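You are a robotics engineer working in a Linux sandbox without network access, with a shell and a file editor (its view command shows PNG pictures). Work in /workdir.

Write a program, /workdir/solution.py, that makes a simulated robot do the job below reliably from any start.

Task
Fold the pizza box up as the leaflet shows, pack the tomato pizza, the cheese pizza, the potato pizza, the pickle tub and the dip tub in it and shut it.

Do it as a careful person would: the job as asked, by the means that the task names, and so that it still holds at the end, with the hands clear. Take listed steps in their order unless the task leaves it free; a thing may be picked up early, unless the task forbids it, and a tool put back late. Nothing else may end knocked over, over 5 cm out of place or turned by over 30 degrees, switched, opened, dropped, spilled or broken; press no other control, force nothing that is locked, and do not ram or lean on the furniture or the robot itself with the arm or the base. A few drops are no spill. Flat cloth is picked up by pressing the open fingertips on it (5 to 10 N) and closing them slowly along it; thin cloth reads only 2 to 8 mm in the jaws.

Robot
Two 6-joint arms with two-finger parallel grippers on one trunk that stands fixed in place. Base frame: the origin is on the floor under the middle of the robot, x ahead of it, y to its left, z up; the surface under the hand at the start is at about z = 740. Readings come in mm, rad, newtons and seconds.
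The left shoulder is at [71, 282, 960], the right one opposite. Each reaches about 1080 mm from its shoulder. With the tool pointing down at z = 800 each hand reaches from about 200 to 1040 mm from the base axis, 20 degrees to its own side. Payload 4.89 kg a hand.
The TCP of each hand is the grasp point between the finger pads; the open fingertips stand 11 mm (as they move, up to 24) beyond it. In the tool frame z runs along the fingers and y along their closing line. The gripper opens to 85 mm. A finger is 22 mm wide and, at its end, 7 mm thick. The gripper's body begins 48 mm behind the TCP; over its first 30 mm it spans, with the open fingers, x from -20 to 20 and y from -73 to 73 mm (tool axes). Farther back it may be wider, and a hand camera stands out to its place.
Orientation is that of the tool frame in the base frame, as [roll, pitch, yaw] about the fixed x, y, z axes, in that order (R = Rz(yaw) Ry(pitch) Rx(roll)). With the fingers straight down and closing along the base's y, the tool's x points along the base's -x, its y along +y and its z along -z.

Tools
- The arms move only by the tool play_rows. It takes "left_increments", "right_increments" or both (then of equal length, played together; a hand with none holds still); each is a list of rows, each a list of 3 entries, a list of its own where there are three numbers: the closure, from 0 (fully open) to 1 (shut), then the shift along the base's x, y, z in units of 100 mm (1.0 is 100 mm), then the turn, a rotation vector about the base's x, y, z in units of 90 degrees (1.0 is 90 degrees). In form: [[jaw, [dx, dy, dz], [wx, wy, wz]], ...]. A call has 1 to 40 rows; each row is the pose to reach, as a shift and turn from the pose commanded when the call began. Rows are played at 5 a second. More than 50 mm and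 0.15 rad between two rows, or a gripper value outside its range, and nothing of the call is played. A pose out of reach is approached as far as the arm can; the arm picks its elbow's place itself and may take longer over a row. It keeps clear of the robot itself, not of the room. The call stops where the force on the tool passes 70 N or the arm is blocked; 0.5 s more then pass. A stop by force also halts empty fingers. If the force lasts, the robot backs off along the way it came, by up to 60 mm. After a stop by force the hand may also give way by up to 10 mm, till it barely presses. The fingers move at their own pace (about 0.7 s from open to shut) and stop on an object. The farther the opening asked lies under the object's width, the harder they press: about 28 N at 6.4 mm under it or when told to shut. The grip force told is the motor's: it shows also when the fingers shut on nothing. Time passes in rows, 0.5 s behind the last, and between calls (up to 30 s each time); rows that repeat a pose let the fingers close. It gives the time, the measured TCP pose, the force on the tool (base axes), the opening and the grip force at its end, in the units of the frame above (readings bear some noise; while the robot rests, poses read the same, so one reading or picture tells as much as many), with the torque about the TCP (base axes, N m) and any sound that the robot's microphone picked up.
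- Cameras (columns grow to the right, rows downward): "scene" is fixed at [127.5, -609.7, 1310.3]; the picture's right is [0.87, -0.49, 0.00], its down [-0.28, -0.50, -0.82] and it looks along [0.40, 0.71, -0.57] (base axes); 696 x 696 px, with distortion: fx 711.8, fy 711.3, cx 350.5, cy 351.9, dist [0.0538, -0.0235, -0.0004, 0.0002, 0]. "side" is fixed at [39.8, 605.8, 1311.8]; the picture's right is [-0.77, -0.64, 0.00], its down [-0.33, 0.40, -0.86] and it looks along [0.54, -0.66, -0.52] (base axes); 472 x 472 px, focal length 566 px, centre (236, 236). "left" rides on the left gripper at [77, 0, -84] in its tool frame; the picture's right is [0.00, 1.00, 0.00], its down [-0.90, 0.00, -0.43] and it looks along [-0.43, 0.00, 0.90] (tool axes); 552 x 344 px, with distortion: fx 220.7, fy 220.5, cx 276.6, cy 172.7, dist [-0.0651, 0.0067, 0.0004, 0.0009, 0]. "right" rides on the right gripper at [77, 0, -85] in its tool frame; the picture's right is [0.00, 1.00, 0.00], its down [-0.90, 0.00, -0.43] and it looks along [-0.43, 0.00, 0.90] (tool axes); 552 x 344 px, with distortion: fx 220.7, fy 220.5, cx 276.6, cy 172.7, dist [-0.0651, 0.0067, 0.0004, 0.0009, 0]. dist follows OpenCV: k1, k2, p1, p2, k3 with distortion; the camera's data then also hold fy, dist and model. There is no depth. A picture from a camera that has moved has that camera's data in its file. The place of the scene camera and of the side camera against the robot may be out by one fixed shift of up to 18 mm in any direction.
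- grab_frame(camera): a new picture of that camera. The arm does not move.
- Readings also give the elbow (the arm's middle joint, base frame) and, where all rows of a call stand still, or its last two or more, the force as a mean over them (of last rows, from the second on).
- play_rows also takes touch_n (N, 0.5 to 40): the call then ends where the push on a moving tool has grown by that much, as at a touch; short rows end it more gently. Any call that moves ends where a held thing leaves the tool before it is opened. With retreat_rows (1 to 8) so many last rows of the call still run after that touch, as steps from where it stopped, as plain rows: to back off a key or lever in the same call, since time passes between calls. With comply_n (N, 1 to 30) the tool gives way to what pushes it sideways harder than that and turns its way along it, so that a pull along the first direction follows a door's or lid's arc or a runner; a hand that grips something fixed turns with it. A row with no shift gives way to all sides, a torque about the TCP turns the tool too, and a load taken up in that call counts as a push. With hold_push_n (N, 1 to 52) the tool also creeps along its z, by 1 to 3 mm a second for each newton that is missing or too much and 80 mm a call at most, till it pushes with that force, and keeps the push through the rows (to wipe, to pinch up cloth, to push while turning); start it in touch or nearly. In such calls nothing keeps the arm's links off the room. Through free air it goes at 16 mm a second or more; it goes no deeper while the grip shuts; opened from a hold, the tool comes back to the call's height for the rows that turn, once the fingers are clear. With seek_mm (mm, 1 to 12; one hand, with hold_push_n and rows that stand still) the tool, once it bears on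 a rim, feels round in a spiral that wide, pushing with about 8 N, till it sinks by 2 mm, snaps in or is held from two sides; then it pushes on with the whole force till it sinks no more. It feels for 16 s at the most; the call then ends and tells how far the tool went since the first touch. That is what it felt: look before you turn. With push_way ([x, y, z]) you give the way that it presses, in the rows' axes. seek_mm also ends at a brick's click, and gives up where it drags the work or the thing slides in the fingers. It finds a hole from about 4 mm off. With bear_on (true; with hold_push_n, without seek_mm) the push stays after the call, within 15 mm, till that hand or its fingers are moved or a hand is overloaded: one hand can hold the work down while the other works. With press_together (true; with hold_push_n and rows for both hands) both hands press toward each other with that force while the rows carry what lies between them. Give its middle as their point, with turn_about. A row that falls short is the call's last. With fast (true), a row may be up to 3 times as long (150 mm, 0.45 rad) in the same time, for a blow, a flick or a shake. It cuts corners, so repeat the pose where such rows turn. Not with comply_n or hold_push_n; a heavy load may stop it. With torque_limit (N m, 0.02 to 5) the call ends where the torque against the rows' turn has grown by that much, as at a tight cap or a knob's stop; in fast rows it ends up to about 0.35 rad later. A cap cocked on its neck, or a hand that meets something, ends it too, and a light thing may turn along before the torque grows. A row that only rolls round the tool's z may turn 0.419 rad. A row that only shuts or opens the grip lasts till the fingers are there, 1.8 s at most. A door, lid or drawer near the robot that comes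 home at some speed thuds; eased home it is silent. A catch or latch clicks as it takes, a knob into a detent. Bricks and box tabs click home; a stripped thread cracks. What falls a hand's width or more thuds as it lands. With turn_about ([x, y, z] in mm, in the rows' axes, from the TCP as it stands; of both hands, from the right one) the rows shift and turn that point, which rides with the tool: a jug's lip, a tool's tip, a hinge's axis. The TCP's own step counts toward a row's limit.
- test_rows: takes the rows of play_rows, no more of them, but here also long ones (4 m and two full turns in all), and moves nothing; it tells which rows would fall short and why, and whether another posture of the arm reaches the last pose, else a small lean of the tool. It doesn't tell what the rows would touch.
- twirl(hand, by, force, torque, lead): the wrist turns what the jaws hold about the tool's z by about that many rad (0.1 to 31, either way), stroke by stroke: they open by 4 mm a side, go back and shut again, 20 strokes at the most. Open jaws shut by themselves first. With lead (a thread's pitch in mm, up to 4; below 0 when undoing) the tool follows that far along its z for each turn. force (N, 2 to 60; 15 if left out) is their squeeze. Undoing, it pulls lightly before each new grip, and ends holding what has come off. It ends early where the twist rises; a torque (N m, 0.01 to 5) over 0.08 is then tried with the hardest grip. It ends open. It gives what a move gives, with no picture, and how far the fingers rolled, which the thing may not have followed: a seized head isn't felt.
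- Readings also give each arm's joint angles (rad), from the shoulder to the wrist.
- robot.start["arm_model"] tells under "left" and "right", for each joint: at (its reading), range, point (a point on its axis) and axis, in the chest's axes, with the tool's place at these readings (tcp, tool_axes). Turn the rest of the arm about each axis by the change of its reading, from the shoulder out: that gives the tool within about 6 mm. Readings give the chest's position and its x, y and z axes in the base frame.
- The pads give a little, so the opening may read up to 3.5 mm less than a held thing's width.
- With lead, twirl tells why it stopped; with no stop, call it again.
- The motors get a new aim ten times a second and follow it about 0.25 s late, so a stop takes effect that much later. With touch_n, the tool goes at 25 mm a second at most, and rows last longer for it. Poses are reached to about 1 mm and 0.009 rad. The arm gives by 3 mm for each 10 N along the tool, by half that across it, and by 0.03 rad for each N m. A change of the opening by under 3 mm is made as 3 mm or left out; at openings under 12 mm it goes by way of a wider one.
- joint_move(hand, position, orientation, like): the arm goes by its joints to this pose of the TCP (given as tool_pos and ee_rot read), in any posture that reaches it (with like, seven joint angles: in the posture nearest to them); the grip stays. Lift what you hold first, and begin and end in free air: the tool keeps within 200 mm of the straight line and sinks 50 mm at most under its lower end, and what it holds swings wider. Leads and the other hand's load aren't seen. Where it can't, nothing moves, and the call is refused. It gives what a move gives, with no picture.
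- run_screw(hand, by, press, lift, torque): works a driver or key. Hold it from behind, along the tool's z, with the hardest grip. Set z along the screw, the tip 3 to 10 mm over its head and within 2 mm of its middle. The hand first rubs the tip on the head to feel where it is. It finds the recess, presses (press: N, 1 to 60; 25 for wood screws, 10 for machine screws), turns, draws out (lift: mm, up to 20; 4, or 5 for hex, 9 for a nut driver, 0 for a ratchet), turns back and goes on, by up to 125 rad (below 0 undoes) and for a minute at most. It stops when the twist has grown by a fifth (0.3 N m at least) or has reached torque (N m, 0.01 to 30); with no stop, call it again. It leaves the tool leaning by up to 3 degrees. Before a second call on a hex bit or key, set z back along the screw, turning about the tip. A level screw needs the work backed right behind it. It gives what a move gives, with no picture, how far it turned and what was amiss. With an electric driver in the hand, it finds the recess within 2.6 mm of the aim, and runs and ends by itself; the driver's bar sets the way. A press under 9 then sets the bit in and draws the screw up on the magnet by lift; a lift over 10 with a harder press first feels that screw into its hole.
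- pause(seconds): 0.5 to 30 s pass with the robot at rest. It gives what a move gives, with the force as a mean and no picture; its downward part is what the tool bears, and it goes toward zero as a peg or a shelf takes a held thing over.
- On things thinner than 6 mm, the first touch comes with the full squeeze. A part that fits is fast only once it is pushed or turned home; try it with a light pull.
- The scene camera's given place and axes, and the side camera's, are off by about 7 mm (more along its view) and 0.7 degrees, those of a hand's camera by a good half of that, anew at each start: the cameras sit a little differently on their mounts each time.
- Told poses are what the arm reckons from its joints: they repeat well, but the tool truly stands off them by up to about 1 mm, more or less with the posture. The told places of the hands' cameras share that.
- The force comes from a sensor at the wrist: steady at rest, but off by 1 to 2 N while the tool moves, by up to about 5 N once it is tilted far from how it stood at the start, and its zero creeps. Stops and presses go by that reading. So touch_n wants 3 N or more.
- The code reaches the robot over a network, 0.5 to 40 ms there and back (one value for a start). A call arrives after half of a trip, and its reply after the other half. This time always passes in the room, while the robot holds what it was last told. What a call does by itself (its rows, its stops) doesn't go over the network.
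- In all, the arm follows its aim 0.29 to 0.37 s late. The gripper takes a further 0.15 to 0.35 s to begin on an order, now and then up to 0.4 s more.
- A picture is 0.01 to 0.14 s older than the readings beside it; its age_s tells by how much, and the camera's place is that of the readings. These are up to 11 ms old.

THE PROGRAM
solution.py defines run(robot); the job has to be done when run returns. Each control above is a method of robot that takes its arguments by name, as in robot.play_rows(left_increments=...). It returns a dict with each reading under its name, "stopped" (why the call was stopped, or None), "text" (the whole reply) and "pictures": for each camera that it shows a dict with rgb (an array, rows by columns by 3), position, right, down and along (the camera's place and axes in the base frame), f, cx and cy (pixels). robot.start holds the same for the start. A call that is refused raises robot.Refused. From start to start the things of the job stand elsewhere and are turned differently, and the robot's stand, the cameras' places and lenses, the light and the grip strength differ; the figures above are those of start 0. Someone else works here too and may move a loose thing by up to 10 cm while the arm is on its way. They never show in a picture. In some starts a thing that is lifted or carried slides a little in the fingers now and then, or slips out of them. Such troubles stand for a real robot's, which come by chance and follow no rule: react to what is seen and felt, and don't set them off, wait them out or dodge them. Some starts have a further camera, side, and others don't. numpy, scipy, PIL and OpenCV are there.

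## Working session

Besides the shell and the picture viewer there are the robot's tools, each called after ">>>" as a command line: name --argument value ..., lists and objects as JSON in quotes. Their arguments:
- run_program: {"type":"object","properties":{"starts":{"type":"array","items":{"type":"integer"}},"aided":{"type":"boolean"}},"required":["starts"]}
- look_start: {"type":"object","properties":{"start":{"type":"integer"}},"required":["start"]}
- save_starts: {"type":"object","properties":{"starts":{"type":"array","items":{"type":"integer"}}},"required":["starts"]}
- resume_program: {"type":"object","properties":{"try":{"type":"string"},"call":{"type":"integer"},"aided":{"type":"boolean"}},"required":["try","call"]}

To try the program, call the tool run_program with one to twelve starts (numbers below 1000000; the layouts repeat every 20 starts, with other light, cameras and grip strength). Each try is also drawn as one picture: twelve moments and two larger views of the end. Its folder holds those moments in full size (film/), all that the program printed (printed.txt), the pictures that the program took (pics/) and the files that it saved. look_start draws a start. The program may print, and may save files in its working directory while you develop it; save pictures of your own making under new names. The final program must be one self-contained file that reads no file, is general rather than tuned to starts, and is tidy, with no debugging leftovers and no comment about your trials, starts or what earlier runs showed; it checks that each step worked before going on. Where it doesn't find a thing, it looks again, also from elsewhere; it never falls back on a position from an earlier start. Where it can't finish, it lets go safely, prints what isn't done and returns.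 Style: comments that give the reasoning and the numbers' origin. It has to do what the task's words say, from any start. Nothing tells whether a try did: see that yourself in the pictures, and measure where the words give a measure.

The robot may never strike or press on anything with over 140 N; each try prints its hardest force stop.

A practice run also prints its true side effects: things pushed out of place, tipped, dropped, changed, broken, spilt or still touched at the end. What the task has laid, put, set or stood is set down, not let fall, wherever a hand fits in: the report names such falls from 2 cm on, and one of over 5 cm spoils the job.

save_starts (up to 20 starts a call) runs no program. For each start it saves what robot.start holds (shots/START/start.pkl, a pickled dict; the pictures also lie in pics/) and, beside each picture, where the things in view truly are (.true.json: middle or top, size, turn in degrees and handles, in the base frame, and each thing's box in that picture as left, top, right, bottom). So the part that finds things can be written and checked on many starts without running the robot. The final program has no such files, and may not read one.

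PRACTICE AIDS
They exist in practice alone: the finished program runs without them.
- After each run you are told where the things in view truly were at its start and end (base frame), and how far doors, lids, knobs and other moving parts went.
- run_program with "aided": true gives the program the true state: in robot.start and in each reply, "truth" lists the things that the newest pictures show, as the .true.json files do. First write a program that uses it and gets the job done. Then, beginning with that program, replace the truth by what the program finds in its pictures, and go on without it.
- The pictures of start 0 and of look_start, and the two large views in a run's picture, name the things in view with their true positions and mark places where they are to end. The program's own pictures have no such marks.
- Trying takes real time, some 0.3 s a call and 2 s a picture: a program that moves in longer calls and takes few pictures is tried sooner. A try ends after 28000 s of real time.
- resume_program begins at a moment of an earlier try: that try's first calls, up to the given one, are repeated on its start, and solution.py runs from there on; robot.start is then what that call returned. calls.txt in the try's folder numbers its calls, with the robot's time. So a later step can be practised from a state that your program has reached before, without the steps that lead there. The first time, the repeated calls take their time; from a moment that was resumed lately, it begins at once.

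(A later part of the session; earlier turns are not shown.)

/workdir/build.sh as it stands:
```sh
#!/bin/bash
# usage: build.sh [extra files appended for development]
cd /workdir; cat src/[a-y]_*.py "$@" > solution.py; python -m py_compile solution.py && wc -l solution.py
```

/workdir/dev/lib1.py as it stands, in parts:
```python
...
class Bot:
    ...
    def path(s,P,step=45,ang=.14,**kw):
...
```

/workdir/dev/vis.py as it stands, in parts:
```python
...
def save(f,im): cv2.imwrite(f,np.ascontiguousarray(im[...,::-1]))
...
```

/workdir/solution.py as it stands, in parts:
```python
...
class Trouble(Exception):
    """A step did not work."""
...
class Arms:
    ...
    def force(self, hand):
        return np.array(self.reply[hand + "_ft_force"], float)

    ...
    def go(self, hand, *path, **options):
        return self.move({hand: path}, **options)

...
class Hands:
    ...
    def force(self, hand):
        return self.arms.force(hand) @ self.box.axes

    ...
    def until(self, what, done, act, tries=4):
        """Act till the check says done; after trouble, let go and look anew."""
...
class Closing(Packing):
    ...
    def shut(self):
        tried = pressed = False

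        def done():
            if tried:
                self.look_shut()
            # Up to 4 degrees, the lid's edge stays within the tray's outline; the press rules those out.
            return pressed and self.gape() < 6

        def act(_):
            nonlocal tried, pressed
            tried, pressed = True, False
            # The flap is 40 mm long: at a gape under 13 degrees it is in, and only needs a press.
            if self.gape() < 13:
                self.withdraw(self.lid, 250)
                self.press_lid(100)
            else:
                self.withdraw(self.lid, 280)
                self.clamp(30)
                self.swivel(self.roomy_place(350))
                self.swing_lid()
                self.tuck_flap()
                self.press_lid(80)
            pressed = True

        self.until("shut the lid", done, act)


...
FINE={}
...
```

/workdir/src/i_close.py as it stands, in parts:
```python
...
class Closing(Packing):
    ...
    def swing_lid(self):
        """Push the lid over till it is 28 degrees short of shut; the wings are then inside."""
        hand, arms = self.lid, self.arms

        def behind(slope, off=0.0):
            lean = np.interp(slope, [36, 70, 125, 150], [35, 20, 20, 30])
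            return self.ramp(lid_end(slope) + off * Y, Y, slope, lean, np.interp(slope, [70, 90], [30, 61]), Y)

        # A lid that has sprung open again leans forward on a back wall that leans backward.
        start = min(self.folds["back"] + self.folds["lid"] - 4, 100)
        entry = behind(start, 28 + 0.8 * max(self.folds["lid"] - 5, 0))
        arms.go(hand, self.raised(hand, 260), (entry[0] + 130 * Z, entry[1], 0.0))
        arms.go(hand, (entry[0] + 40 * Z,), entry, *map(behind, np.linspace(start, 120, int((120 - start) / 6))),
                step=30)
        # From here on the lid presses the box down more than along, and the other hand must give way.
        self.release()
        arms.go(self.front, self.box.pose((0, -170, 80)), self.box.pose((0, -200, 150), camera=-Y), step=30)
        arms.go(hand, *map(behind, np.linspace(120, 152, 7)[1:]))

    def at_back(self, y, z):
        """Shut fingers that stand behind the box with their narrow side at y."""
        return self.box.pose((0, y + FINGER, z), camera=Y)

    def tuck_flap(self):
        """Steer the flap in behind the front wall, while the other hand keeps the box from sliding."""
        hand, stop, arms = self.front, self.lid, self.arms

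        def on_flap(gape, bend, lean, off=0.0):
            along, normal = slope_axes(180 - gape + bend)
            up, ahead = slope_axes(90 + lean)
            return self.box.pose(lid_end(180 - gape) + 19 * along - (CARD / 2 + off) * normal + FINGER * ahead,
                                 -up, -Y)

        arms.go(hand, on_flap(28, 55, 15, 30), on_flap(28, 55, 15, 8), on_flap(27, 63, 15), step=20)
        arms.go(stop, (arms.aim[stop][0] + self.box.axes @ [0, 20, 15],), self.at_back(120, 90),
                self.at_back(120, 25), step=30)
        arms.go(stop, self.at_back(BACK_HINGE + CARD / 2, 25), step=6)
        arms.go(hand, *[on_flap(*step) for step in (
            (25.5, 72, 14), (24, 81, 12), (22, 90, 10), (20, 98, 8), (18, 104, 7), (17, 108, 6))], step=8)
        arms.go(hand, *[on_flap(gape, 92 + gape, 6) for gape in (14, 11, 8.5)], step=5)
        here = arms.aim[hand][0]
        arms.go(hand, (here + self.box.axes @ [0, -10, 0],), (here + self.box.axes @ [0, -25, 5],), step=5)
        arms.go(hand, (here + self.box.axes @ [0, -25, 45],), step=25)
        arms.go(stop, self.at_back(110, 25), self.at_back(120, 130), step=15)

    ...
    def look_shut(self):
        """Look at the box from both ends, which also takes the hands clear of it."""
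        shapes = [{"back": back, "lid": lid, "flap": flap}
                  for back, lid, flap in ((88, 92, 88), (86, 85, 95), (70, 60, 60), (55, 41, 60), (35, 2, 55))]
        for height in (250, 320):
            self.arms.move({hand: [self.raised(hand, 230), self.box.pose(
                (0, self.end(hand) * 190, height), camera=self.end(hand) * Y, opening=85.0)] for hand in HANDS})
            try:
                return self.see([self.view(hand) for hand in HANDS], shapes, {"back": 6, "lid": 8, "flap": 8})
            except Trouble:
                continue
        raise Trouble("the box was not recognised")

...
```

```bash
cd /workdir && sed -n 1,155p src/a_base.py; cat src/z_debug.py
```

```text
"""Fold a pizza box from its flat blank, pack three pizzas and two tubs, and shut it.

Units are mm, newtons, seconds and degrees.  Most places are given in the box frame: its origin is
on the table under the middle of the base panel, y points to the lid, x to the side wall that is
nearer to the robot, z up.  The hand on the side of the front wall is the "front hand", the other
the "lid hand".  Everything is found with the two hand cameras, which first correct their own
mounting errors on the blank.

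The sizes of card and food are measured in pictures, their stiffness and spring-back with the
wrist's force sensor; the gripper's sizes and the arms' give are the robot's data.  Other lengths in
the paths are clearances round these.  Each step is repeated till a look, a force or a click
confirms it.
"""
import cv2
import numpy as np
from scipy.optimize import least_squares
from scipy.spatial.transform import Rotation

X, Y, Z = np.eye(3)
HANDS = ("left", "right")
TABLE = 740.0  # the work surface's height, as the task gives it


class Trouble(Exception):
    """A step did not work."""


def sind(a):
    return np.sin(np.radians(a))


def cosd(a):
    return np.cos(np.radians(a))


def unit(v):
    v = np.asarray(v, float)
    return v / np.linalg.norm(v, axis=-1, keepdims=True)


def turn(axis, angle):
    return Rotation.from_rotvec(unit(axis) * np.radians(angle)).as_matrix()


# ------------------------------------------------------------------ the blank

CARD = 3.0  # thickness; the creases pivot in its middle
SIDE_HINGE, SIDE_EDGE, EAR_HINGE = 86.4, 136.0, 88.3
FRONT_HINGE, TOP_HINGE, INNER_HINGE, FRONT_EDGE = -91.6, -140.5, -147.4, -194.6
BACK_HINGE, LID_HINGE, FLAP_HINGE, FLAP_EDGE = 91.7, 140.7, 313.5, 354.0
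WING_HINGE, WING_EDGE = 82.0, 123.2
NEAR, FAR = 1, -1  # sign of box x


def panel_table():
    """name: (parent, a point of the crease, way out from the crease, outline), all lying flat.

    The outlines were measured in rectified pictures of the blank.
    """
    def strip(y0, w0, y1, w1):
        return [(-w0, y0), (w0, y0), (w1, y1), (-w1, y1)]

    panels = {
        "base": (None, None, None, strip(FRONT_HINGE, SIDE_HINGE, BACK_HINGE, SIDE_HINGE)),
        "front": ("base", FRONT_HINGE * Y, -Y, strip(FRONT_HINGE, 87.5, TOP_HINGE, 87.5)),
        "top": ("front", TOP_HINGE * Y, -Y, strip(TOP_HINGE, 84.5, INNER_HINGE, 84.5)),
        "inner": ("top", INNER_HINGE * Y, -Y, strip(INNER_HINGE, 84, FRONT_EDGE, 82)),
        "back": ("base", BACK_HINGE * Y, Y, strip(BACK_HINGE, 87.5, LID_HINGE, 87.5)),
        "lid": ("back", LID_HINGE * Y, Y, strip(LID_HINGE, WING_HINGE, FLAP_HINGE, WING_HINGE)),
        "flap": ("lid", FLAP_HINGE * Y, Y, strip(FLAP_HINGE, 77, FLAP_EDGE, 65)),
    }
    for s in (NEAR, FAR):
        def own(points):
            return [(s * x, y) for x, y in points]

        panels["side", s] = ("base", s * SIDE_HINGE * X, s * X, own(
            [(SIDE_HINGE, -EAR_HINGE), (SIDE_EDGE, -EAR_HINGE), (SIDE_EDGE, EAR_HINGE),
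             (SIDE_HINGE, EAR_HINGE)]))
        for t, end in ((-1, 149.0), (1, 144.0)):
            panels["ear", s, t] = (("side", s), t * EAR_HINGE * Y, t * Y, own(
                [(90, t * EAR_HINGE), (134, t * EAR_HINGE), (134, t * (end - 19.5)),
                 (125, t * end), (90, t * end)]))
        panels["wing", s] = ("lid", s * WING_HINGE * X, s * X, own(
            [(WING_HINGE, 147), (91, 150), (99, 155), (107, 163), (114, 172.5), (WING_EDGE, 191),
             (WING_EDGE, 291.5), (WING_HINGE, 307)]))
        panels["tab", s] = ("inner", FRONT_EDGE * Y, -Y, own(
            [(30, FRONT_EDGE), (66, FRONT_EDGE), (65, FRONT_EDGE - 2.6), (31, FRONT_EDGE - 2.6)]))
    return panels


PANELS = panel_table()


def panel_frames(folds):
    """Each panel's rigid move (R, t) from lying flat, for the crease angles in folds."""
    frames = {}
    for name, (parent, point, out, _) in PANELS.items():
        R, t = frames.get(parent, (np.eye(3), np.zeros(3)))
        if folds.get(name):
            Q, pivot = turn(np.cross(out, Z), folds[name]), point + Z * CARD / 2
            R, t = R @ Q, R @ (pivot - Q @ pivot) + t
        frames[name] = R, t
    return frames


def rim_points(outline, spacing=6.0):
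    """Points along an outline, kept off its corners, and the outline's direction at each."""
    corners = np.array([(x, y, 0.0) for x, y in outline])
    points, ways = [], []
    for a, b in zip(corners, np.roll(corners, -1, axis=0)):
        n = int(np.linalg.norm(b - a) / spacing)
        for share in (np.arange(n) + 1) / (n + 1):
            points.append(a + share * (b - a))
            ways.append(unit(b - a))
    return corners, np.array(points), np.array(ways)


RIMS = {name: rim_points(panel[3]) for name, panel in PANELS.items()}


def reach(opening):
    """How far the fingertips stand beyond the TCP: 11 mm open, 24 mm shut."""
    return float(np.interp(opening, [0, 20, 42.5, 65, 85], [23.9, 23.9, 22.3, 17.8, 10.7]))


def tool_axes(along, camera):
    """The tool's axes with the fingers along `along` and the camera on the side `camera`."""
    z = unit(along)
    x = unit(camera - z * np.dot(camera, z))
    return np.c_[x, np.cross(z, x), z]


class Box:
    """The box frame.  The blank is symmetric, so with the lid on the left the frame is mirrored."""

    def __init__(self, x, y, yaw, mirror=None):
        self.place = np.array([x, y, yaw], float)
        self.mirror = cosd(yaw) > 0 if mirror is None else mirror
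        self.origin = np.array([x, y, TABLE])
        self.axes = turn(Z, yaw) * [-1 if self.mirror else 1, 1, 1]

    def at(self, place):
        return Box(*place, mirror=self.mirror)

    def world(self, p):
        return np.asarray(p, float) @ self.axes.T + self.origin

    def local(self, p):
        return (np.asarray(p, float) - self.origin) @ self.axes

    def pose(self, tip, along=-Z, camera=X, opening=0.0, asked=None):
        """(TCP, axes, opening asked) that puts the middle between the fingertips at `tip`."""
        R = tool_axes(self.axes @ along, self.axes @ camera)
        return self.world(tip) - R[:, 2] * reach(opening), R, opening if asked is None else asked

# ---- development harness (never part of the final program)
import json,pickle,time,base64,traceback
np.set_printoptions(precision=1,suppress=True,linewidth=200)
def wrap(a): return (a+180)%360-180
class Spy:
    def __init__(s,r,n): s.r=r; s.n=n; s.Refused=r.Refused; s.start=r.start; s.T={}; s.t=r.start['t']; s.log=open('log.txt','w',buffering=1)
    def __getattr__(s,k):
        f=getattr(s.r,k)
        def g(**kw):
            out=f(**kw); s.n+=1; s.t=out.get('t',s.t)
            if k=='grab_frame': s.T={t['name'].replace('pizza box ',''):t for t in out.get('truth',[])}
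            return out
        return g
def short(n): return n if isinstance(n,str) else n[0][0]+{1:'N',-1:'F'}[n[1]]+({1:'b',-1:'f'}[n[2]] if len(n)>2 else '')
def truename(n,mirror):
    if isinstance(n,str): return {'front':'front wall','top':'wall top','inner':'inner wall','back':'back wall','lid':'lid','flap':'lid flap'}.get(n)
    lr='right' if (n[1]>0)!=mirror else 'left'
    return lr+' '+('side' if n[0]=='side' else 'lid wing' if n[0]=='wing' else ('back' if n[2]>0 else 'front')+' ear')
def draw(fit):
    out=[]
    for rim,m in zip(fit.rims,fit.misses):
        im=rim.view.rgb.astype(np.uint8).copy()
        for p,f,h,e in zip(rim.pixels,rim.found,rim.hidden,m):
            cv2.circle(im,tuple(int(v) for v in np.round(p)),1,(0,255,0) if f and abs(e)<1.5 else (0,0,255) if h else (255,0,0),-1)
        out.append(im)
    return np.hstack(out)[...,::-1]
FINE={}
def harness(robot,cls,steps,state=None):
    spy=Spy(robot,0); j=cls(spy); L=lambda *a: print(spy.n,'%.0f'%spy.t,*a,file=spy.log)
    if state:
        d=pickle.loads(base64.b64decode(state)); spy.n=d.pop('n'); j.arms.aim=d.pop('aim'); j.arms.clicks=d.pop('clicks'); pl=d.pop('box'); hm=d.pop('home',None); j.home=Box(*hm,mirror=pl[1]) if hm is not None else None; j.__dict__.update(d); j.box=Box(*pl[0],mirror=pl[1])
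    mv=j.arms.move
    def move(paths,**kw):
        import sys
        fr=sys._getframe(1); names=[]
        while fr and len(names)<2:
            if fr.f_code.co_name not in ('go','bear','act','done','<lambda>'): names.append(fr.f_code.co_name)
            elif fr.f_code.co_name in ('act','done') and not names: names.append(fr.f_code.co_qualname.split('.')[1])
            fr=fr.f_back
        n=FINE.get(names[0]); m=max(map(len,paths.values()))
        if n and m>n and 'touch_n' not in kw and 'hold_push_n' not in kw:
            for a in range(0,m,n): one({h:list(p[a:a+n]) or [SAME] for h,p in paths.items()},names,kw); peek()
            return None
        res=one(paths,names,kw)
        if n and 'touch_n' not in kw and m>2: peek()
        return res
    def peek():
        T={}
        for c in ('left','right','scene'):
            spy.grab_frame(camera=c); T.update(spy.T)
        ang=[]
        for n in PANELS:
            if n=='base' or n[0]=='tab': continue
            t=T.get(truename(n,j.box.mirror),{}).get('now')
            if t is not None and abs(t)>1: ang.append('%s=%.0f'%(short(n),t))
        tb=T.get('pizza box'); L('      true',' '.join(ang),np.r_[j.box.local(tb['centre'])[:2],wrap(tb['yaw']-j.box.place[2])] if tb else '')
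    j.peek=peek
    def one(paths,names,kw):
        res='!'
        try: res=mv(paths,**kw); return res
        finally:
            r=j.arms.reply; ex=[l[:200] for l in r['text'].split('\n') if l.startswith(('heard','stopped in','left hand','right hand')) and 'as much' not in l]
            L(' ',names[0],*['%s %s F%s w%.1f/%.1f'%(h[0],j.tip(h),j.force(h),r[h+'_width'],r[h+'_grip_force']) for h in paths if j.box],'hold %s'%(j.force(j.holder)-j.hold_zero) if j.holder and j.holder not in paths else '',res or '',*ex)
    j.arms.move=move
    def wrap_see(see):
        def f(views,*a,**kw):
            try: fit=see(views,*a,**kw)
            except Trouble: L('SEE failed'); raise
            T=spy.T; tb=T.get('pizza box'); s=''
            if tb: s='err %s'%np.r_[fit.box.place[:2]-tb['centre'][:2],wrap(fit.box.place[2]-tb['yaw'])]
            ang=[]
            for n in PANELS:
                if n=='base' or n[0]=='tab': continue
                t=T.get(truename(n,fit.box.mirror),{}).get('now'); e=fit.folds.get(n,0)
                if abs(e)>1 or t is not None and abs(t)>1: ang.append('%s=%.0f/%s'%(short(n),e,'?' if t is None else '%.0f'%t))
            ang+=['HELD %s'%(j.arms.measured(v.hand)[1].T@(np.array(T[n]['centre'])-j.arms.tip(v.hand))) for v in views[-1:] for n in FN if n in T and T[n]['centre'][2]>790]
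            L('SEE',fit.box.place,s,'n=%d %.2f'%fit.support(),' '.join(ang)); cv2.imwrite('see_%03d.png'%spy.n,draw(fit)); return fit
        return f
    FN=('tomato pizza','cheese pizza','potato pizza','pickle tub','dip tub')
    if hasattr(j,'spot'):
        sp=j.spot
        def spot(h,n):
            d=sp(h,n); t=spy.T.get(n); L('SPOT',n,d and d.name,d and d.centre[:2],'true',t and np.array(t['centre']),'box',t and j.box.local(t['centre']),{k:v for k,v in (t or {}).items() if 'tilt' in k}); return d
        j.spot=spot; sf=j.search_food
        def search():
            try: sf()
            finally: L('FOUND',{k[:3]:v[:2] for k,v in j.food.items()})
        j.search_food=search
    j.see=wrap_see(j.see); j.L=L; j.spy=spy
    try:
        for name in steps:
            if j.box:
                d={k:v for k,v in j.__dict__.items() if k not in ('robot','arms','see','L','spy','peek','spot','search_food')}; d.update(n=spy.n,aim=j.arms.aim,clicks=j.arms.clicks,box=(j.box.place,j.box.mirror),home=j.home.place if j.home else None)
                open('state_%s.txt'%name,'w').write(str(spy.n)+'\n'+base64.b64encode(pickle.dumps(d)).decode())
            L('STEP',name); getattr(j,name)()
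        d={k:v for k,v in j.__dict__.items() if k not in ('robot','arms','see','L','spy','peek','spot','search_food')}; d.update(n=spy.n,aim=j.arms.aim,clicks=j.arms.clicks,box=(j.box.place,j.box.mirror),home=j.home.place if j.home else None)
        open('state_end.txt','w').write(str(spy.n)+'\n'+base64.b64encode(pickle.dumps(d)).decode())
        print('ALL DONE',spy.n,'calls')
    except Trouble as e: print('FAILED in',name,e); L('FAILED',e); j.let_go()
    except Exception as e: print('CRASHED in',name,repr(e)[:100]); L('CRASHED',traceback.format_exc()[-900:])
    return j
```

```bash
cd /workdir && python3 - <<'E'
from PIL import Image
d='runs/091_start121/'
W=Image.new('RGB',(1600,1100),'white')
def put(f,box,xy,size):
    im=Image.open(d+f).convert('RGB').crop(box); im=im.resize(size,Image.LANCZOS); W.paste(im,xy)
put('pics/729_left.png',(0,40,340,240),(0,0),(800,470))
put('pics/754_left.png',(0,40,340,240),(800,0),(800,470))
put('pics/750_left.png',(190,110,370,344),(0,480),(470,610))
put('pics/751_right.png',(180,150,380,330),(480,480),(560,504))
put('film/10_1240s.png',(210,140,380,260),(1050,480),(550,390))
W.save('/tmp/a.png')
E
grep -n "def ramp" -A16 src/f_tray.py; cat runs/091_start121/calls.txt | sed -n 676,684p | cut -c1-200; cat resume.sh
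```

```text
36:    def ramp(self, edge, out, slope, lean, depth, camera=X, half=FINGER):
37-        """The pose of shut fingers that push a panel from below or behind.
38-
39-        The panel points `out` and rises by `slope`; the fingers lean outward by `lean`.  While
40-        the panel is flatter than the fingers its edge rests on them, `depth` above their tips;
41-        after that their tips bear on the panel, `depth` below its edge.
42-        """
43-        up, inward = out * sind(lean) + Z * cosd(lean), Z * sind(lean) - out * cosd(lean)
44-        panel, underside = out * cosd(slope) + Z * sind(slope), out * sind(slope) - Z * cosd(slope)
45-        tips = edge + underside * CARD / 2 - depth * (up if slope + lean < 90 else panel)
46-        return self.box.pose(tips - half * inward, -up, camera)
47-
48-    def look_tray(self, hand, guesses=({},), free=None):
49-        """Creases that are bent but not yet locked may have moved, so they are measured too."""
50-        t = self.end(hand)
51-        bent = {name: 8 for name in SIDES + EARS if self.folds.get(name) and self.folds[name] < 75}
52-        bent.update({name: 6 for name in SIDES if self.folds.get(name)})
676 1210.5 s play_rows
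677 1212.4 s play_rows
678 1216.1 s play_rows
679 1218.0 s play_rows
680 1220.2 s play_rows
681 1223.7 s play_rows
682 1225.6 s play_rows
683 1226.5 s play_rows
684 1228.5 s play_rows
#!/bin/bash
# usage: resume.sh RUNDIR STATE CLASS step,step   -> builds solution.py, prints the call number
cd /workdir; f=runs/$1/state_$2.txt
echo -e "FINE.update(${5:-dict()})
def run(robot): harness(robot,$3,'$4'.split(','),'$(sed -n 2p $f)')" > dev/r_resume.py
./build.sh src/z_debug.py dev/r_resume.py; echo call $(sed -n 1p $f)
```

View /tmp/a.png

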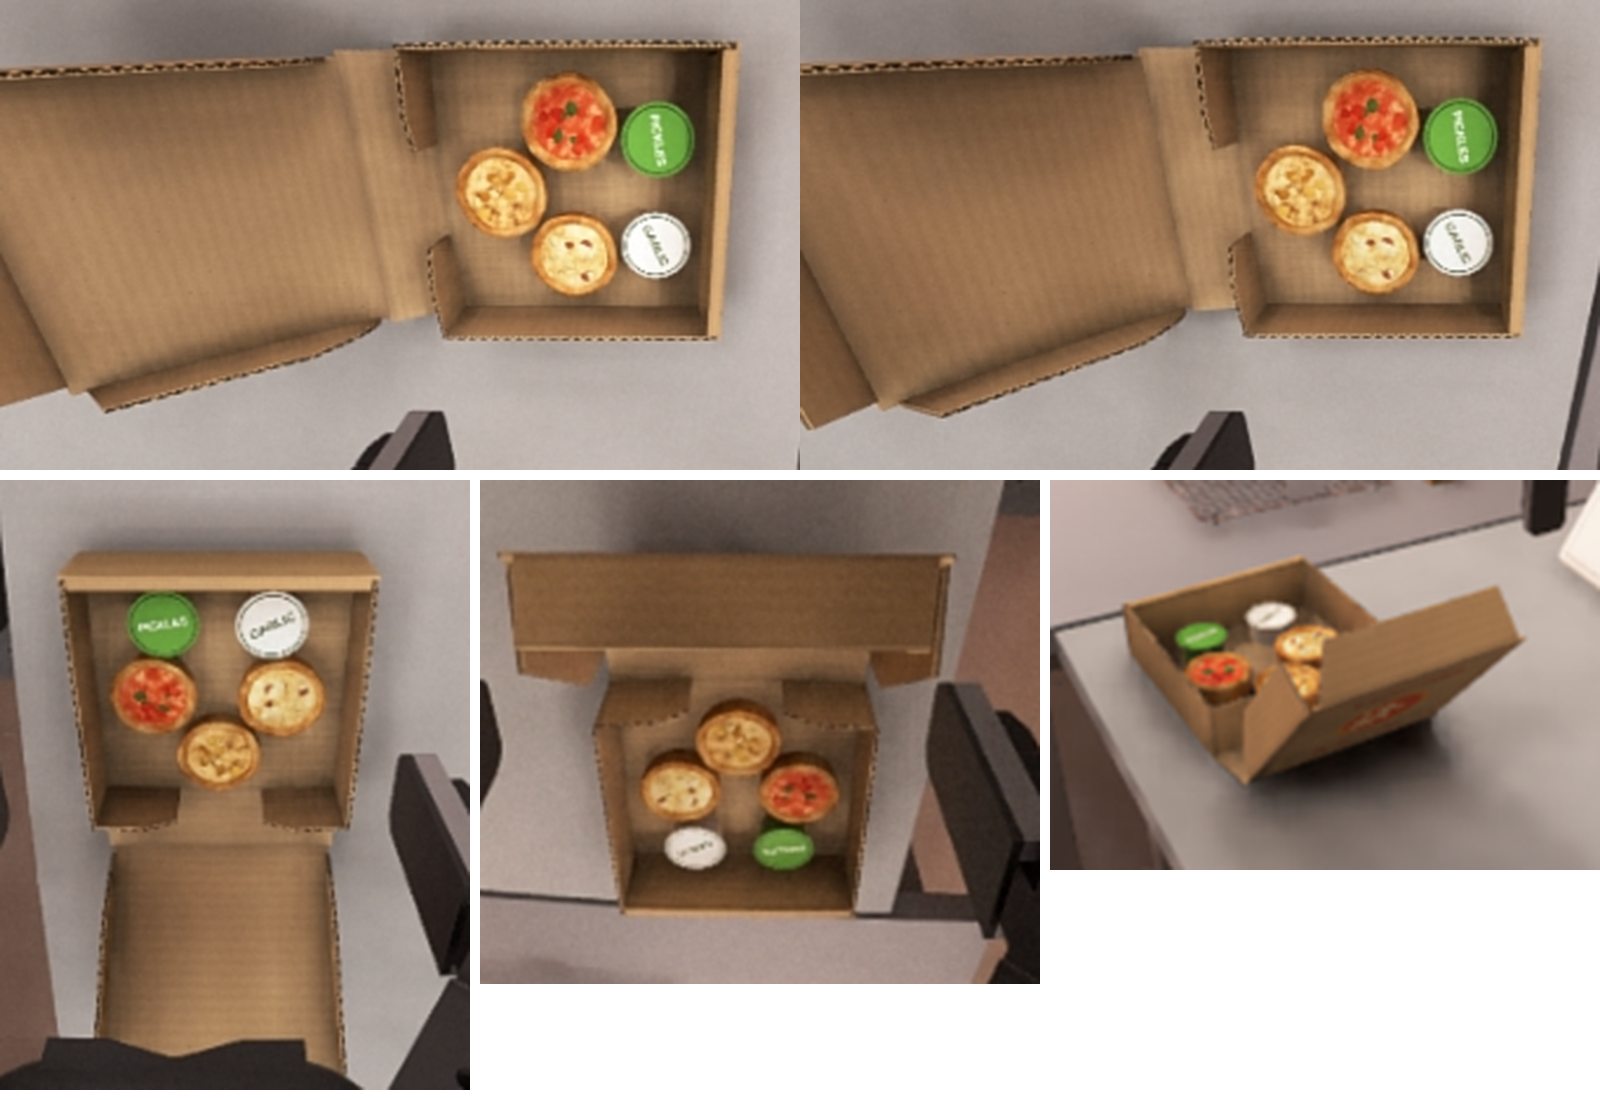

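```bash
cd /workdir && ./resume.sh 091_start121 shut Closing shut "dict(swing_lid=2,tuck_flap=1)" && python3 - <<'E'
s=open('/workdir/solution.py').read()
s=s.replace('self.until("shut the lid", done, act)','self.until("shut the lid", done, act, tries=1)')
open('/workdir/solution.py','w').write(s)
E
```

```text
1967 solution.py
call 668
```

>>> resume_program --try "091_start121" --call 668 --aided true

```text
start 121: the program ran to its end; ended at 1263 s after 137 calls; force stops 0; side effects: none; picture: runs/092_start121/film.png
truly, at the start (base frame, mm): pizza box middle [446.0, 108.0, 741.0], turned -175.0 degrees; tomato pizza middle [715.0, 140.0, 750.0], turned 161.0 degrees; pizza box inside top [446.0, 106.0, 743.0], turned -175.0 degrees; cheese pizza middle [709.0, 32.0, 750.0], turned 150.0 degrees; potato pizza middle [713.0, -93.0, 750.0], turned 161.0 degrees; pickle tub middle [677.0, 241.0, 750.0], turned 35.0 degrees; dip tub middle [715.0, -184.0, 750.0], turned -140.0 degrees; cheese potato price card middle [782.0, 518.0, 781.0], turned -90.0 degrees; card holder middle [781.0, 633.0, 811.0], turned -90.0 degrees; pizza box left lid wing middle [565.0, -114.0, 741.0], turned to 0.0 degrees (shut 90.0, open 0.0); pizza box lid flap middle [473.0, -225.0, 741.0], turned to 0.0 degrees (shut 90.0, open 0.0); pizza box left front ear middle [547.0, 234.0, 741.0], turned to -0.0 degrees (shut 90.0, open 0.0); slotted block middle [782.0, 575.0, 754.0], turned -90.0 degrees; pizza box lid middle [464.0, -119.0, 741.0], turned to 0.0 degrees (shut 90.0, open 0.0); potato rack middle [602.0, 575.0, 765.0], turned -90.0 degrees; small croquette middle [470.0, -365.0, 759.0], turned -90.0 degrees
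truly, at the end (base frame, mm): pizza box middle [445.0, 107.0, 741.0], turned -176.0 degrees; tomato pizza middle [401.0, 102.0, 753.0], turned 165.0 degrees; pizza box inside top [445.0, 105.0, 743.0], turned -176.0 degrees; cheese pizza middle [448.0, 58.0, 753.0], turned 63.0 degrees; potato pizza middle [486.0, 106.0, 753.0], turned 165.0 degrees; pickle tub middle [407.0, 156.0, 753.0], turned 14.0 degrees; dip tub middle [474.0, 160.0, 753.0], turned 31.0 degrees; pizza box wall top middle [440.0, 195.0, 791.0], turned to 86.9 degrees (shut 90.0, open 0.0); pizza box front wall middle [439.0, 199.0, 766.0], turned to 89.4 degrees (shut 90.0, open 0.0); pizza box back wall middle [451.0, 14.0, 766.0], turned to 87.5 degrees (shut 90.0, open 0.0); pizza box inner wall middle [440.0, 191.0, 767.0], turned to 92.3 degrees (shut 90.0, open 0.0); pizza box lid flap middle [440.0, 187.0, 769.0], turned to 86.6 degrees (shut 90.0, open 0.0); pizza box right front ear middle [382.0, 191.0, 766.0], turned to 89.6 degrees (shut 90.0, open 0.0); pizza box left front ear middle [497.0, 199.0, 766.0], turned to 89.6 degrees (shut 90.0, open 0.0); pizza box right back ear middle [392.0, 15.0, 766.0], turned to 89.4 degrees (shut 90.0, open 0.0); pizza box left back ear middle [510.0, 22.0, 766.0], turned to 89.4 degrees (shut 90.0, open 0.0)
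truly, parts that move: pizza box left lid wing turns from 90 (shut) to 0 (open) degrees: 0 at the start, 0 to 172 on the way, 94.4 at the end; pizza box lid flap turns from 90 (shut) to 0 (open) degrees: 0 at the start, -1.3 to 98.8 on the way, 86.6 at the end; pizza box left front ear turns from 90 (shut) to 0 (open) degrees: -0 at the start, -70.8 to 91.9 on the way, 89.6 at the end; pizza box lid turns from 90 (shut) to 0 (open) degrees: 0 at the start, -0.2 to 93.1 on the way, 93.1 at the end; pizza box front wall turns from 90 (shut) to 0 (open) degrees: -0 at the start, -0 to 90.6 on the way, 89.4 at the end; pizza box wall top turns from 90 (shut) to 0 (open) degrees: -0 at the start, -0 to 97.2 on the way, 86.9 at the end; pizza box inner wall turns from 90 (shut) to 0 (open) degrees: 0 at the start, 0 to 107.8 on the way, 92.3 at the end; pizza box right lid wing turns from 90 (shut) to 0 (open) degrees: 0 at the start, 0 to 172 on the way, 93.2 at the end
ALL DONE 805 calls
```

```bash
cd /workdir && cut -c1-200 runs/092_start121/log.txt | sed -E 's/front=[0-9/?]+ top=[0-9/?]+ inner=[0-9/?]+//' | head -80
```

```text
668 1191 STEP shut
669 1193   withdraw r [  0.4 330.7 279.9] F[-0.3  0.5  0.2] w0.0/20.3  
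670 1197   look l [-10.1 -40.6 250.2] F[ 0.   0.3 -0.3] w85.1/0.0  
671 1197 SEE [443.5 105.3 183.8] err [-1.5 -0.7 -0.2] n=181 1.00  back=31/? lid=5/4 flap=49/56 sN=90/90 eNf=88/90 eNb=88/? wN=94/? sF=90/90 eFf=88/90 eFb=88/? wF=97/?
672 1199   clamp l [  0.5 -87.7  62.5] F[0.3 0.8 0.3] w30.4/0.1  
673 1201   clamp l [  0.4 -88.2  30.3] F[0.5 0.3 0.3] w30.4/0.0  
674 1203   clamp l [  0.5 -88.1  29.5] F[1.2 0.2 3.5] w9.7/24.8  
675 1206   swing_lid r [  0.2 300.4 218.5] F[0.2 0.5 2.3] w0.0/20.1  
676 1208   swing_lid r [  0.1 300.5  88.4] F[-0.   0.8  2.3] w0.0/19.5  
679 1208       true  lid=4 flap=56 sN=90 eNf=90 sF=90 eFf=90 [-2.4  0.5  0.2]
680 1209   swing_lid r [  0.7 257.4 109.3] F[0.  0.  1.7] w0.0/15.5  
683 1209       true  lid=4 flap=56 eNf=90 wN=94 eFf=90 wF=95 [-2.4  0.5  0.2]
684 1210   swing_lid r [  0.4 224.4 145.3] F[0.  0.4 1.7] w0.0/14.6  
687 1210       true  lid=6 flap=56 eNf=90 wN=94 eFf=90 wF=95 [-2.4  0.5  0.2]
688 1212   swing_lid r [  0.6 182.8 171.6] F[0.6 0.8 1.3] w0.0/15.2  
691 1212       true  lid=8 flap=56 eNf=90 wN=94 eFf=90 wF=95 [-2.4  0.5  0.2]
692 1213   swing_lid r [  0.2 136.4 171.5] F[0.3 0.9 1.9] w0.0/18.1  
695 1213       true  lid=11 flap=56 eNf=90 wN=94 eFf=90 wF=95 [-2.4  0.5  0.2]
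696 1214   swing_lid r [  0.6  98.3 158.7] F[0.7 0.6 1.6] w0.0/18.8  
699 1214       true  lid=12 flap=56 eNf=90 wN=94 eFf=90 wF=95 [-2.4  0.5  0.2]
700 1215   swing_lid r [  0.1  72.7 154.2] F[0.2 1.2 1.6] w0.0/15.0  
703 1215       true  lid=15 flap=56 eNf=90 wN=94 eFf=90 wF=95 [-2.5 -0.5  0.2]
704 1216   swing_lid r [  0.4  48.6 144.6] F[0.1 1.4 1.9] w0.0/15.3  
707 1216       true  lid=29 flap=56 eNf=90 wN=94 eFf=90 wF=95 [-2.5 -0.5  0.2]
708 1219   release l [  0.6 -88.2  75.4] F[ 0.1  0.6 -0.4] w31.7/0.1  
709 1222   swing_lid l [   0.4 -200.5  150.1] F[0.3 0.7 0.1] w0.0/18.5  
710 1224   swing_lid r [  0.1  30.7 132.6] F[0.3 1.1 2.6] w0.0/14.9  
713 1224       true back=90 lid=38 flap=56 sN=90 eNb=90 wN=94 sF=90 eFb=90 wF=95 [-1.8 -4.6  0.2]
714 1225   swing_lid r [  0.9  16.8 117.3] F[-0.4  1.2  2.5] w0.0/15.3  
717 1225       true back=90 lid=48 flap=56 sN=90 eNb=90 wN=94 sF=90 eFb=90 wF=95 [-1.8 -5.6  0.2]
718 1226   swing_lid r [ 0.3  4.7 99.5] F[-0.1  1.2  2.5] w0.0/15.3  
721 1226       true top=87 back=90 lid=59 flap=56 sN=90 eNb=90 wN=94 eFb=90 wF=95 [-1.8 -5.6  0.2]
722 1228   tuck_flap l [   0.7 -102.6  148.1] F[-0.7  0.6 -1. ] w0.0/18.0  
725 1228       true top=87 back=90 lid=59 flap=56 sN=90 eNb=90 wN=94 eFb=90 wF=95 [-1.8 -5.6  0.2]
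726 1229   tuck_flap l [  0.7 -92.7 128.5] F[-0.8  0.9 -0.9] w0.0/18.1  
729 1229       true  back=90 lid=59 flap=56 sN=90 wN=94 wF=95 [-1.8 -5.6  0.2]
730 1230   tuck_flap l [  0.2 -89.1 116. ] F[ 0.1 -0.   0.4] w0.0/14.8  
733 1230       true  back=86 lid=67 flap=66 eNf=90 wN=94 wF=95 [-1.7 -3.6  0.2]
734 1231   tuck_flap r [  0.4  23.7 113.8] F[-0.2  0.4  1.9] w0.0/20.1  
737 1231       true  back=86 lid=66 flap=66 eNf=90 wN=94 wF=95 [-1.7 -3.6  0.2]
738 1233   tuck_flap r [  0.4 131.4  90.1] F[-0.2 -0.5  0.5] w0.0/20.6  
741 1233       true  back=86 lid=67 flap=66 eNf=90 eNb=89 eFb=89 [-1.7 -3.6  0.2]
742 1234   tuck_flap r [  0.7 131.8  25.2] F[-0.1 -0.2  0.7] w0.0/20.3  
745 1234       true  back=86 lid=67 flap=66 eNf=90 eNb=89 eFb=89 [-1.7 -3.6  0.2]
746 1236   tuck_flap r [  0.6 105.3  25. ] F[-0.2 -0.1  0.6] w0.0/19.9  
747 1237   tuck_flap l [  0.4 -89.9 109.2] F[-0.4 -0.2  0.3] w0.0/14.6  
750 1237       true  back=84 lid=70 flap=67 eNf=90 eNb=89 eFb=89 [-1.7 -3.6  0.2]
751 1238   tuck_flap l [  0.1 -88.9 103.8] F[-0.3 -1.1  0.8] w0.0/14.9  
754 1238       true  back=85 lid=71 flap=76 eNf=90 eNb=89 eFb=89 [-1.6 -2.6  0.2]
755 1239   tuck_flap l [  0.3 -88.   96.4] F[ 0.2 -1.7  0.8] w0.0/15.1  
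758 1239       true  back=85 lid=73 flap=84 eNf=90 eNb=89 eFb=89 [-1.6 -2.6  0.2]
759 1240   tuck_flap l [  0.1 -87.6  90. ] F[ 0.5 -2.3  0.9] w0.0/15.6  
762 1240       true  back=85 lid=74 flap=90 eNf=90 eNb=89 eFb=89 [-1.6 -2.6  0.2]
763 1241   tuck_flap l [  0.2 -87.   84. ] F[-0.5 -2.9  1.3] w0.0/14.8  
766 1241       true  back=86 lid=76 flap=95 eNf=90 eNb=89 eFb=89 [-1.6 -1.6  0.2]
767 1242   tuck_flap l [  0.3 -86.5  81.3] F[-0.1 -3.5  1.2] w0.0/15.3  
770 1242       true  back=86 flap=99 eNf=90 eNb=89 eFf=90 eFb=89 [-1.6 -1.6  0.2]
771 1243   tuck_flap l [  0.1 -87.9  71.9] F[ 0.1 -2.   0.9] w0.0/14.9  
774 1243       true  back=86 flap=98 eNf=90 eNb=89 eFf=90 eFb=89 [-1.6 -1.6  0.2]
775 1244   tuck_flap l [  0.2 -90.2  63.1] F[-1.2 -1.9  0.3] w0.0/15.3  
778 1244       true  back=86 flap=95 eNf=90 eNb=89 eFf=90 eFb=89 [-1.6 -1.6  0.2]
779 1246   tuck_flap l [ -0.2 -91.9  55.9] F[ 1.  -1.9  1. ] w0.0/15.3  
782 1246       true  back=87 flap=92 eNf=90 eNb=89 eFf=90 eFb=89 [-1.5 -0.6  0.2]
783 1247   tuck_flap l [   0.2 -101.    56.1] F[-0.   0.9 -0.5] w0.0/18.6  
786 1247       true  back=87 flap=91 eNf=90 eNb=89 eFf=90 eFb=89 [-1.6 -1.6  0.2]
787 1248   tuck_flap l [   0.2 -116.    60.9] F[-0.1  1.  -0.5] w0.0/18.4  
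790 1248       true  back=87 flap=91 eNf=90 eNb=89 eFf=90 eFb=89 [-1.6 -1.6  0.2]
791 1250   tuck_flap l [   0.3 -116.   101.1] F[ 0.   0.7 -0.7] w0.0/18.8  
792 1251   tuck_flap r [  0.1 121.7  25.7] F[ 0.2 -0.1  0.5] w0.0/20.4  
795 1251       true  back=87 lid=84 flap=91 eNf=90 eNb=89 eFb=89 [-1.6 -1.6  0.2]
796 1253   tuck_flap r [  0.9 132.1 130.2] F[-0.3  0.   0.4] w0.0/20.8  
799 1253       true  back=87 lid=84 flap=91 eNf=90 eNb=89 eFf=90 [-1.6 -1.6  0.2]
800 1255   press_lid l [ -0.1 -61.7  80.4] F[0.3 0.3 0.5] w0.0/19.0  
801 1260   press_lid l [  0.3 -62.   50.7] F[0.4 0.8 1.4] w0.0/15.6  
802 1261   press_lid l [  0.3 -62.1 130.5] F[ 0.2  0.3 -0.3] w0.0/18.7  
803 1263   look_shut l [   0.1 -190.1  250. ] F[0.9 0.4 0.1] w85.1/0.1 r [  0.3 191.4 250.1] F[-0.3 -0.2  0.7] w85.1/0.1  
805 1263 SEE [444.8 108.2 183.9] err [-0.2  1.2 -0.1] n=409 1.00  back=84/88 lid=91/? flap=88/87 sN=90/? eNf=88/90 eNb=88/89 wN=94/? sF=90/? eFf=88/90 eFb=88/89 wF=97/
```

```bash
cd /workdir && cat > shut.sh <<'E'
#!/bin/bash
# usage: shut.sh "FINE dict" tries
cd /workdir; ./resume.sh 091_start121 shut Closing shut "$1"
sed -i "s/self.until(\"shut the lid\", done, act)/self.until(\"shut the lid\", done, act, tries=${2:-1})/" solution.py
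E
chmod +x shut.sh && ./shut.sh "dict(swing_lid=99,tuck_flap=99,release=99)" 1 && sed -i "s/if n and 'touch_n' not in kw and m>2: peek()/if n: peek()/" solution.py
```

```text
1967 solution.py
call 668
```

>>> resume_program --try "091_start121" --call 668 --aided true

```text
start 121: the program ran to its end; ended at 1245 s after 64 calls; force stops 0; side effects: none; picture: runs/093_start121/film.png
truly, at the start (base frame, mm): pizza box middle [446.0, 108.0, 741.0], turned -175.0 degrees; tomato pizza middle [715.0, 140.0, 750.0], turned 161.0 degrees; pizza box inside top [446.0, 106.0, 743.0], turned -175.0 degrees; cheese pizza middle [709.0, 32.0, 750.0], turned 150.0 degrees; potato pizza middle [713.0, -93.0, 750.0], turned 161.0 degrees; pickle tub middle [677.0, 241.0, 750.0], turned 35.0 degrees; dip tub middle [715.0, -184.0, 750.0], turned -140.0 degrees; cheese potato price card middle [782.0, 518.0, 781.0], turned -90.0 degrees; card holder middle [781.0, 633.0, 811.0], turned -90.0 degrees; pizza box left lid wing middle [565.0, -114.0, 741.0], turned to 0.0 degrees (shut 90.0, open 0.0); pizza box lid flap middle [473.0, -225.0, 741.0], turned to 0.0 degrees (shut 90.0, open 0.0); pizza box left front ear middle [547.0, 234.0, 741.0], turned to -0.0 degrees (shut 90.0, open 0.0); slotted block middle [782.0, 575.0, 754.0], turned -90.0 degrees; pizza box lid middle [464.0, -119.0, 741.0], turned to 0.0 degrees (shut 90.0, open 0.0); potato rack middle [602.0, 575.0, 765.0], turned -90.0 degrees; small croquette middle [470.0, -365.0, 759.0], turned -90.0 degrees
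truly, at the end (base frame, mm): pizza box middle [445.0, 106.0, 741.0], turned -176.0 degrees; tomato pizza middle [401.0, 101.0, 753.0], turned 165.0 degrees; pizza box inside top [445.0, 105.0, 743.0], turned -176.0 degrees; cheese pizza middle [447.0, 58.0, 753.0], turned 63.0 degrees; potato pizza middle [486.0, 105.0, 753.0], turned 165.0 degrees; pickle tub middle [407.0, 155.0, 753.0], turned 14.0 degrees; dip tub middle [474.0, 159.0, 753.0], turned 31.0 degrees; pizza box wall top middle [439.0, 195.0, 791.0], turned to 87.2 degrees (shut 90.0, open 0.0); pizza box front wall middle [439.0, 198.0, 766.0], turned to 89.4 degrees (shut 90.0, open 0.0); pizza box back wall middle [451.0, 14.0, 766.0], turned to 87.5 degrees (shut 90.0, open 0.0); pizza box lid flap middle [439.0, 186.0, 769.0], turned to 86.7 degrees (shut 90.0, open 0.0); pizza box inner wall middle [439.0, 191.0, 767.0], turned to 92.0 degrees (shut 90.0, open 0.0); pizza box right back ear middle [391.0, 14.0, 766.0], turned to 89.4 degrees (shut 90.0, open 0.0); pizza box left back ear middle [509.0, 22.0, 766.0], turned to 89.4 degrees (shut 90.0, open 0.0); pizza box lid middle [445.0, 99.0, 790.0], turned to 93.0 degrees (shut 90.0, open 0.0); pizza box right lid wing middle [364.0, 97.0, 771.0], turned to 93.3 degrees (shut 90.0, open 0.0)
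truly, parts that move: pizza box left lid wing turns from 90 (shut) to 0 (open) degrees: 0 at the start, 0 to 95 on the way, 95 at the end; pizza box lid flap turns from 90 (shut) to 0 (open) degrees: 0 at the start, 0 to 98 on the way, 86.7 at the end; pizza box left front ear turns from 90 (shut) to 0 (open) degrees: -0 at the start, -0 to -0 on the way, -0 at the end; pizza box lid turns from 90 (shut) to 0 (open) degrees: 0 at the start, 0 to 93 on the way, 93 at the end; pizza box wall top turns from 90 (shut) to 0 (open) degrees: 87.6 at the start, 87.2 to 87.8 on the way, 87.2 at the end; pizza box inner wall turns from 90 (shut) to 0 (open) degrees: 91.5 at the start, 91.5 to 92.7 on the way, 92 at the end; pizza box front wall turns from 90 (shut) to 0 (open) degrees: 89.4 at the start, 89.4 to 89.5 on the way, 89.4 at the end; pizza box left side turns from 90 (shut) to 0 (open) degrees: 89.9 at the start, 89.9 to 89.9 on the way, 89.9 at the end
ALL DONE 732 calls
```

```bash
cd /workdir && cut -c1-200 runs/093_start121/log.txt | sed -E 's/front=[0-9/?]+ top=[0-9/?]+ inner=[0-9/?]+//; s/ e[NF][fb]=[0-9/?]+//g' | head -40
```

```text
668 1191 STEP shut
669 1193   withdraw r [  0.3 331.  279.9] F[-0.2  0.3  0.3] w0.0/20.1  
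670 1196   look l [-10.3 -40.7 249.7] F[ 0.3  0.1 -0.6] w85.1/0.1  
671 1196 SEE [443.6 105.4 183.8] err [-1.4 -0.6 -0.2] n=182 0.99  back=32/? lid=5/4 flap=49/56 sN=90/90 wN=94/94 sF=90/90 wF=97/95
672 1199   clamp l [  0.9 -88.3  63.1] F[0.2 0.7 0.2] w30.4/0.1  
673 1201   clamp l [  0.7 -88.3  30.8] F[ 0.4  0.5 -0.1] w30.4/0.0  
674 1203   clamp l [  0.7 -88.2  30.1] F[ 0.5  0.9 -0.1] w9.7/24.9  
675 1206   swing_lid r [  0.4 300.5 218.1] F[0.1 0.2 2.5] w0.0/19.7  
678 1206       true  flap=56 sN=90 sF=90 [-1.5 -0.5  0.2]
679 1210   swing_lid r [  0.5  49.  144.4] F[-0.3  1.3  2.1] w0.0/14.8  
682 1210       true  lid=28 flap=56 sN=90 wN=94 wF=95 [-1.5 -0.5  0.2]
683 1212   release l [  0.5 -88.1  75.9] F[ 0.6  0.5 -0.3] w31.7/0.0  
686 1212       true  lid=28 flap=56 sN=90 wN=94 wF=95 [-1.6 -1.5  0.2]
687 1216   swing_lid l [   0.6 -199.9  150.2] F[ 0.1  0.4 -0.6] w0.0/17.9  
690 1216       true top=87 back=90 lid=28 flap=56 sN=90 wN=94 wF=95 [-1.6 -2.5  0.2]
691 1218   swing_lid r [ 0.5  4.2 99.1] F[-0.4  1.2  3.4] w0.0/14.7  
694 1218       true top=87 back=90 lid=60 flap=56 sN=90 wN=94 wF=95 [-1.8 -5.5  0.2]
695 1221   tuck_flap l [  0.4 -89.4 116.9] F[-0.7 -0.4  0.5] w0.0/14.9  
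698 1221       true  back=89 lid=63 flap=65 sN=90 wN=94 wF=95 [-1.6 -1.5  0.2]
699 1223   tuck_flap r [ -0.3 132.1  24.9] F[0.2 0.2 0.7] w0.0/20.2  
702 1223       true  back=89 lid=64 flap=65 wN=94 [-1.6 -1.5  0.2]
703 1225   tuck_flap r [  0.4 105.4  24.8] F[-0.2  0.2  0.6] w0.0/20.2  
706 1225       true  back=89 lid=64 flap=65 wN=94 [-1.6 -1.5  0.2]
707 1227   tuck_flap l [  0.7 -86.5  81.3] F[-0.2 -3.1  0.9] w0.0/15.4  
710 1227       true  back=87 lid=76 flap=98 wN=94 [-1.5 -0.5  0.2]
711 1229   tuck_flap l [  0.6 -91.2  56. ] F[-0.5 -2.2  1. ] w0.0/14.6  
714 1229       true  back=88 lid=84 flap=94 wN=94 [-1.5 -0.5  0.2]
715 1231   tuck_flap l [   0.2 -116.    61.2] F[-0.5  0.9 -0.7] w0.0/18.3  
718 1231       true  back=87 lid=84 flap=92 wN=94 [-1.5 -0.5  0.2]
719 1232   tuck_flap l [   0.9 -115.6  101.5] F[-0.1  0.8 -0.8] w0.0/17.9  
722 1232       true  back=87 lid=84 flap=92 wN=94 [-1.5 -0.5  0.2]
723 1235   tuck_flap r [  0.1 131.6 129.6] F[-0.3  0.   0.1] w0.0/19.9  
726 1235       true  back=87 lid=84 flap=91 wN=94 [-1.5 -0.5  0.2]
727 1237   press_lid l [  0.9 -61.6  80.1] F[ 0.3 -0.2  0. ] w0.0/18.5  
728 1242   press_lid l [  0.7 -62.   50.8] F[0.2 0.5 1.3] w0.0/14.5  
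729 1243   press_lid l [  0.7 -62.1 130.8] F[ 0.4  0.8 -0.1] w0.0/18.2  
730 1245   look_shut l [   0.7 -189.9  250.5] F[0.2 0.2 0. ] w85.1/0.1 r [  0.7 191.1 250.1] F[-0.3 -0.6  0.5] w85.1/0.2  
732 1245 SEE [444.1 108.3 183.9] err [-0.9  2.3 -0.1] n=395 0.98  back=84/88 lid=91/93 flap=95/87 sN=90/? wN=94/93 sF=90/? wF=97/
```

```bash
cd /workdir && cat dev/ed.py && python3 - <<'E'
import sys; sys.path.insert(0,'dev')
from ed import *
import inspect
f='src/i_close.py'
s=open(f).read()
s=s.replace('''        arms.go(hand, (entry[0] + 40 * Z,), entry, *map(behind, np.linspace(start, 120, int((120 - start) / 6))),
                step=30)
''','''        free = self.force(hand)
        arms.go(hand, (entry[0] + 40 * Z,), entry, *map(behind, np.linspace(start, 120, int((120 - start) / 6))),
                step=30)
        if np.linalg.norm(self.force(hand) - free) > 10:  # it takes 2 N; let loose now, the box would shoot off
            raise Trouble("the lid is caught")
''')
s=s.replace('''        arms.go(stop, (arms.aim[stop][0] + self.box.axes @ [0, 20, 15],), self.at_back(120, 90),
                self.at_back(120, 25), step=30)
''','''        arms.go(stop, (arms.aim[stop][0] + self.box.axes @ [0, 20, 15],), self.at_back(120, 115), step=30)
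        if arms.go(stop, self.at_back(120, 25), step=5, touch_n=8):
            raise Trouble("the lid has sprung back")
''')
s=s.replace('''                  for back, lid, flap in ((88, 92, 88), (86, 85, 95), (70, 60, 60), (55, 41, 60), (35, 2, 55))]''',
'''                  for back, lid, flap in ((88, 92, 88), (86, 85, 95), (70, 60, 60), (55, 41, 60), (35, 38, 58),
                                          (45, 20, 56), (35, 2, 55))]''')
open(f,'w').write(s)
E
cat > dev/x_int.py <<'E'

class Exp(Closing):
    n=0
    def tuck_flap(s):
        s.n+=1
        if s.n==1: raise Trouble('injected')
        super().tuck_flap()
    def swing_lid(s):
        if s.n: FINE.update(swing_lid=2)
        super().swing_lid()
E
cat exp.sh; ./exp.sh 091_start121 shut dev/x_int.py shut; sed -i "s/self.until(\"shut the lid\", done, act)/self.until(\"shut the lid\", done, act, tries=2)/; s/for c in ('left','right','scene'):/for c in ('side','scene'):/" solution.py; ls runs/091_start121/pics | grep -c side; grep -n "for c in" solution.py; tail -3 solution.py | cut -c1-150
```

```text
def sub(f,a,b):
    f='/workdir/src/'+f if '/' not in f else f
    s=open(f).read(); assert s.count(a)==1,(f,a,s.count(a)); open(f,'w').write(s.replace(a,b))
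def between(f,a,z,b):
    """replace from a up to (not including) z"""
    f='/workdir/src/'+f if '/' not in f else f
    s=open(f).read(); assert s.count(a)==1,(f,a,s.count(a)); i=s.index(a); k=s.index(z,i+1) if z else len(s); open(f,'w').write(s[:i]+b+s[k:])
#!/bin/bash
# usage: exp.sh RUNDIR STATE FILE step,step  -> experiment class Exp from FILE
cd /workdir; f=runs/$1/state_$2.txt
echo -e "FINE.update(${5:-dict()})
def run(robot): harness(robot,Exp,'$4'.split(','),'$(sed -n 2p $f)')" > dev/r_resume.py
./build.sh src/z_debug.py $3 dev/r_resume.py; echo call $(sed -n 1p $f)
1982 solution.py
call 668
2
1918:        for c in ('side','scene'):
        super().swing_lid()
FINE.update(dict())
def run(robot): harness(robot,Exp,'shut'.split(','),'gASVJAcAAAAAAAB9lCiMBm1vdW50c5R9lCiMBGxlZnSUjBZudW1weS5fY29yZS5tdWx0aWFycmF5lIwMX3JlY29uc3RydWN0l
```

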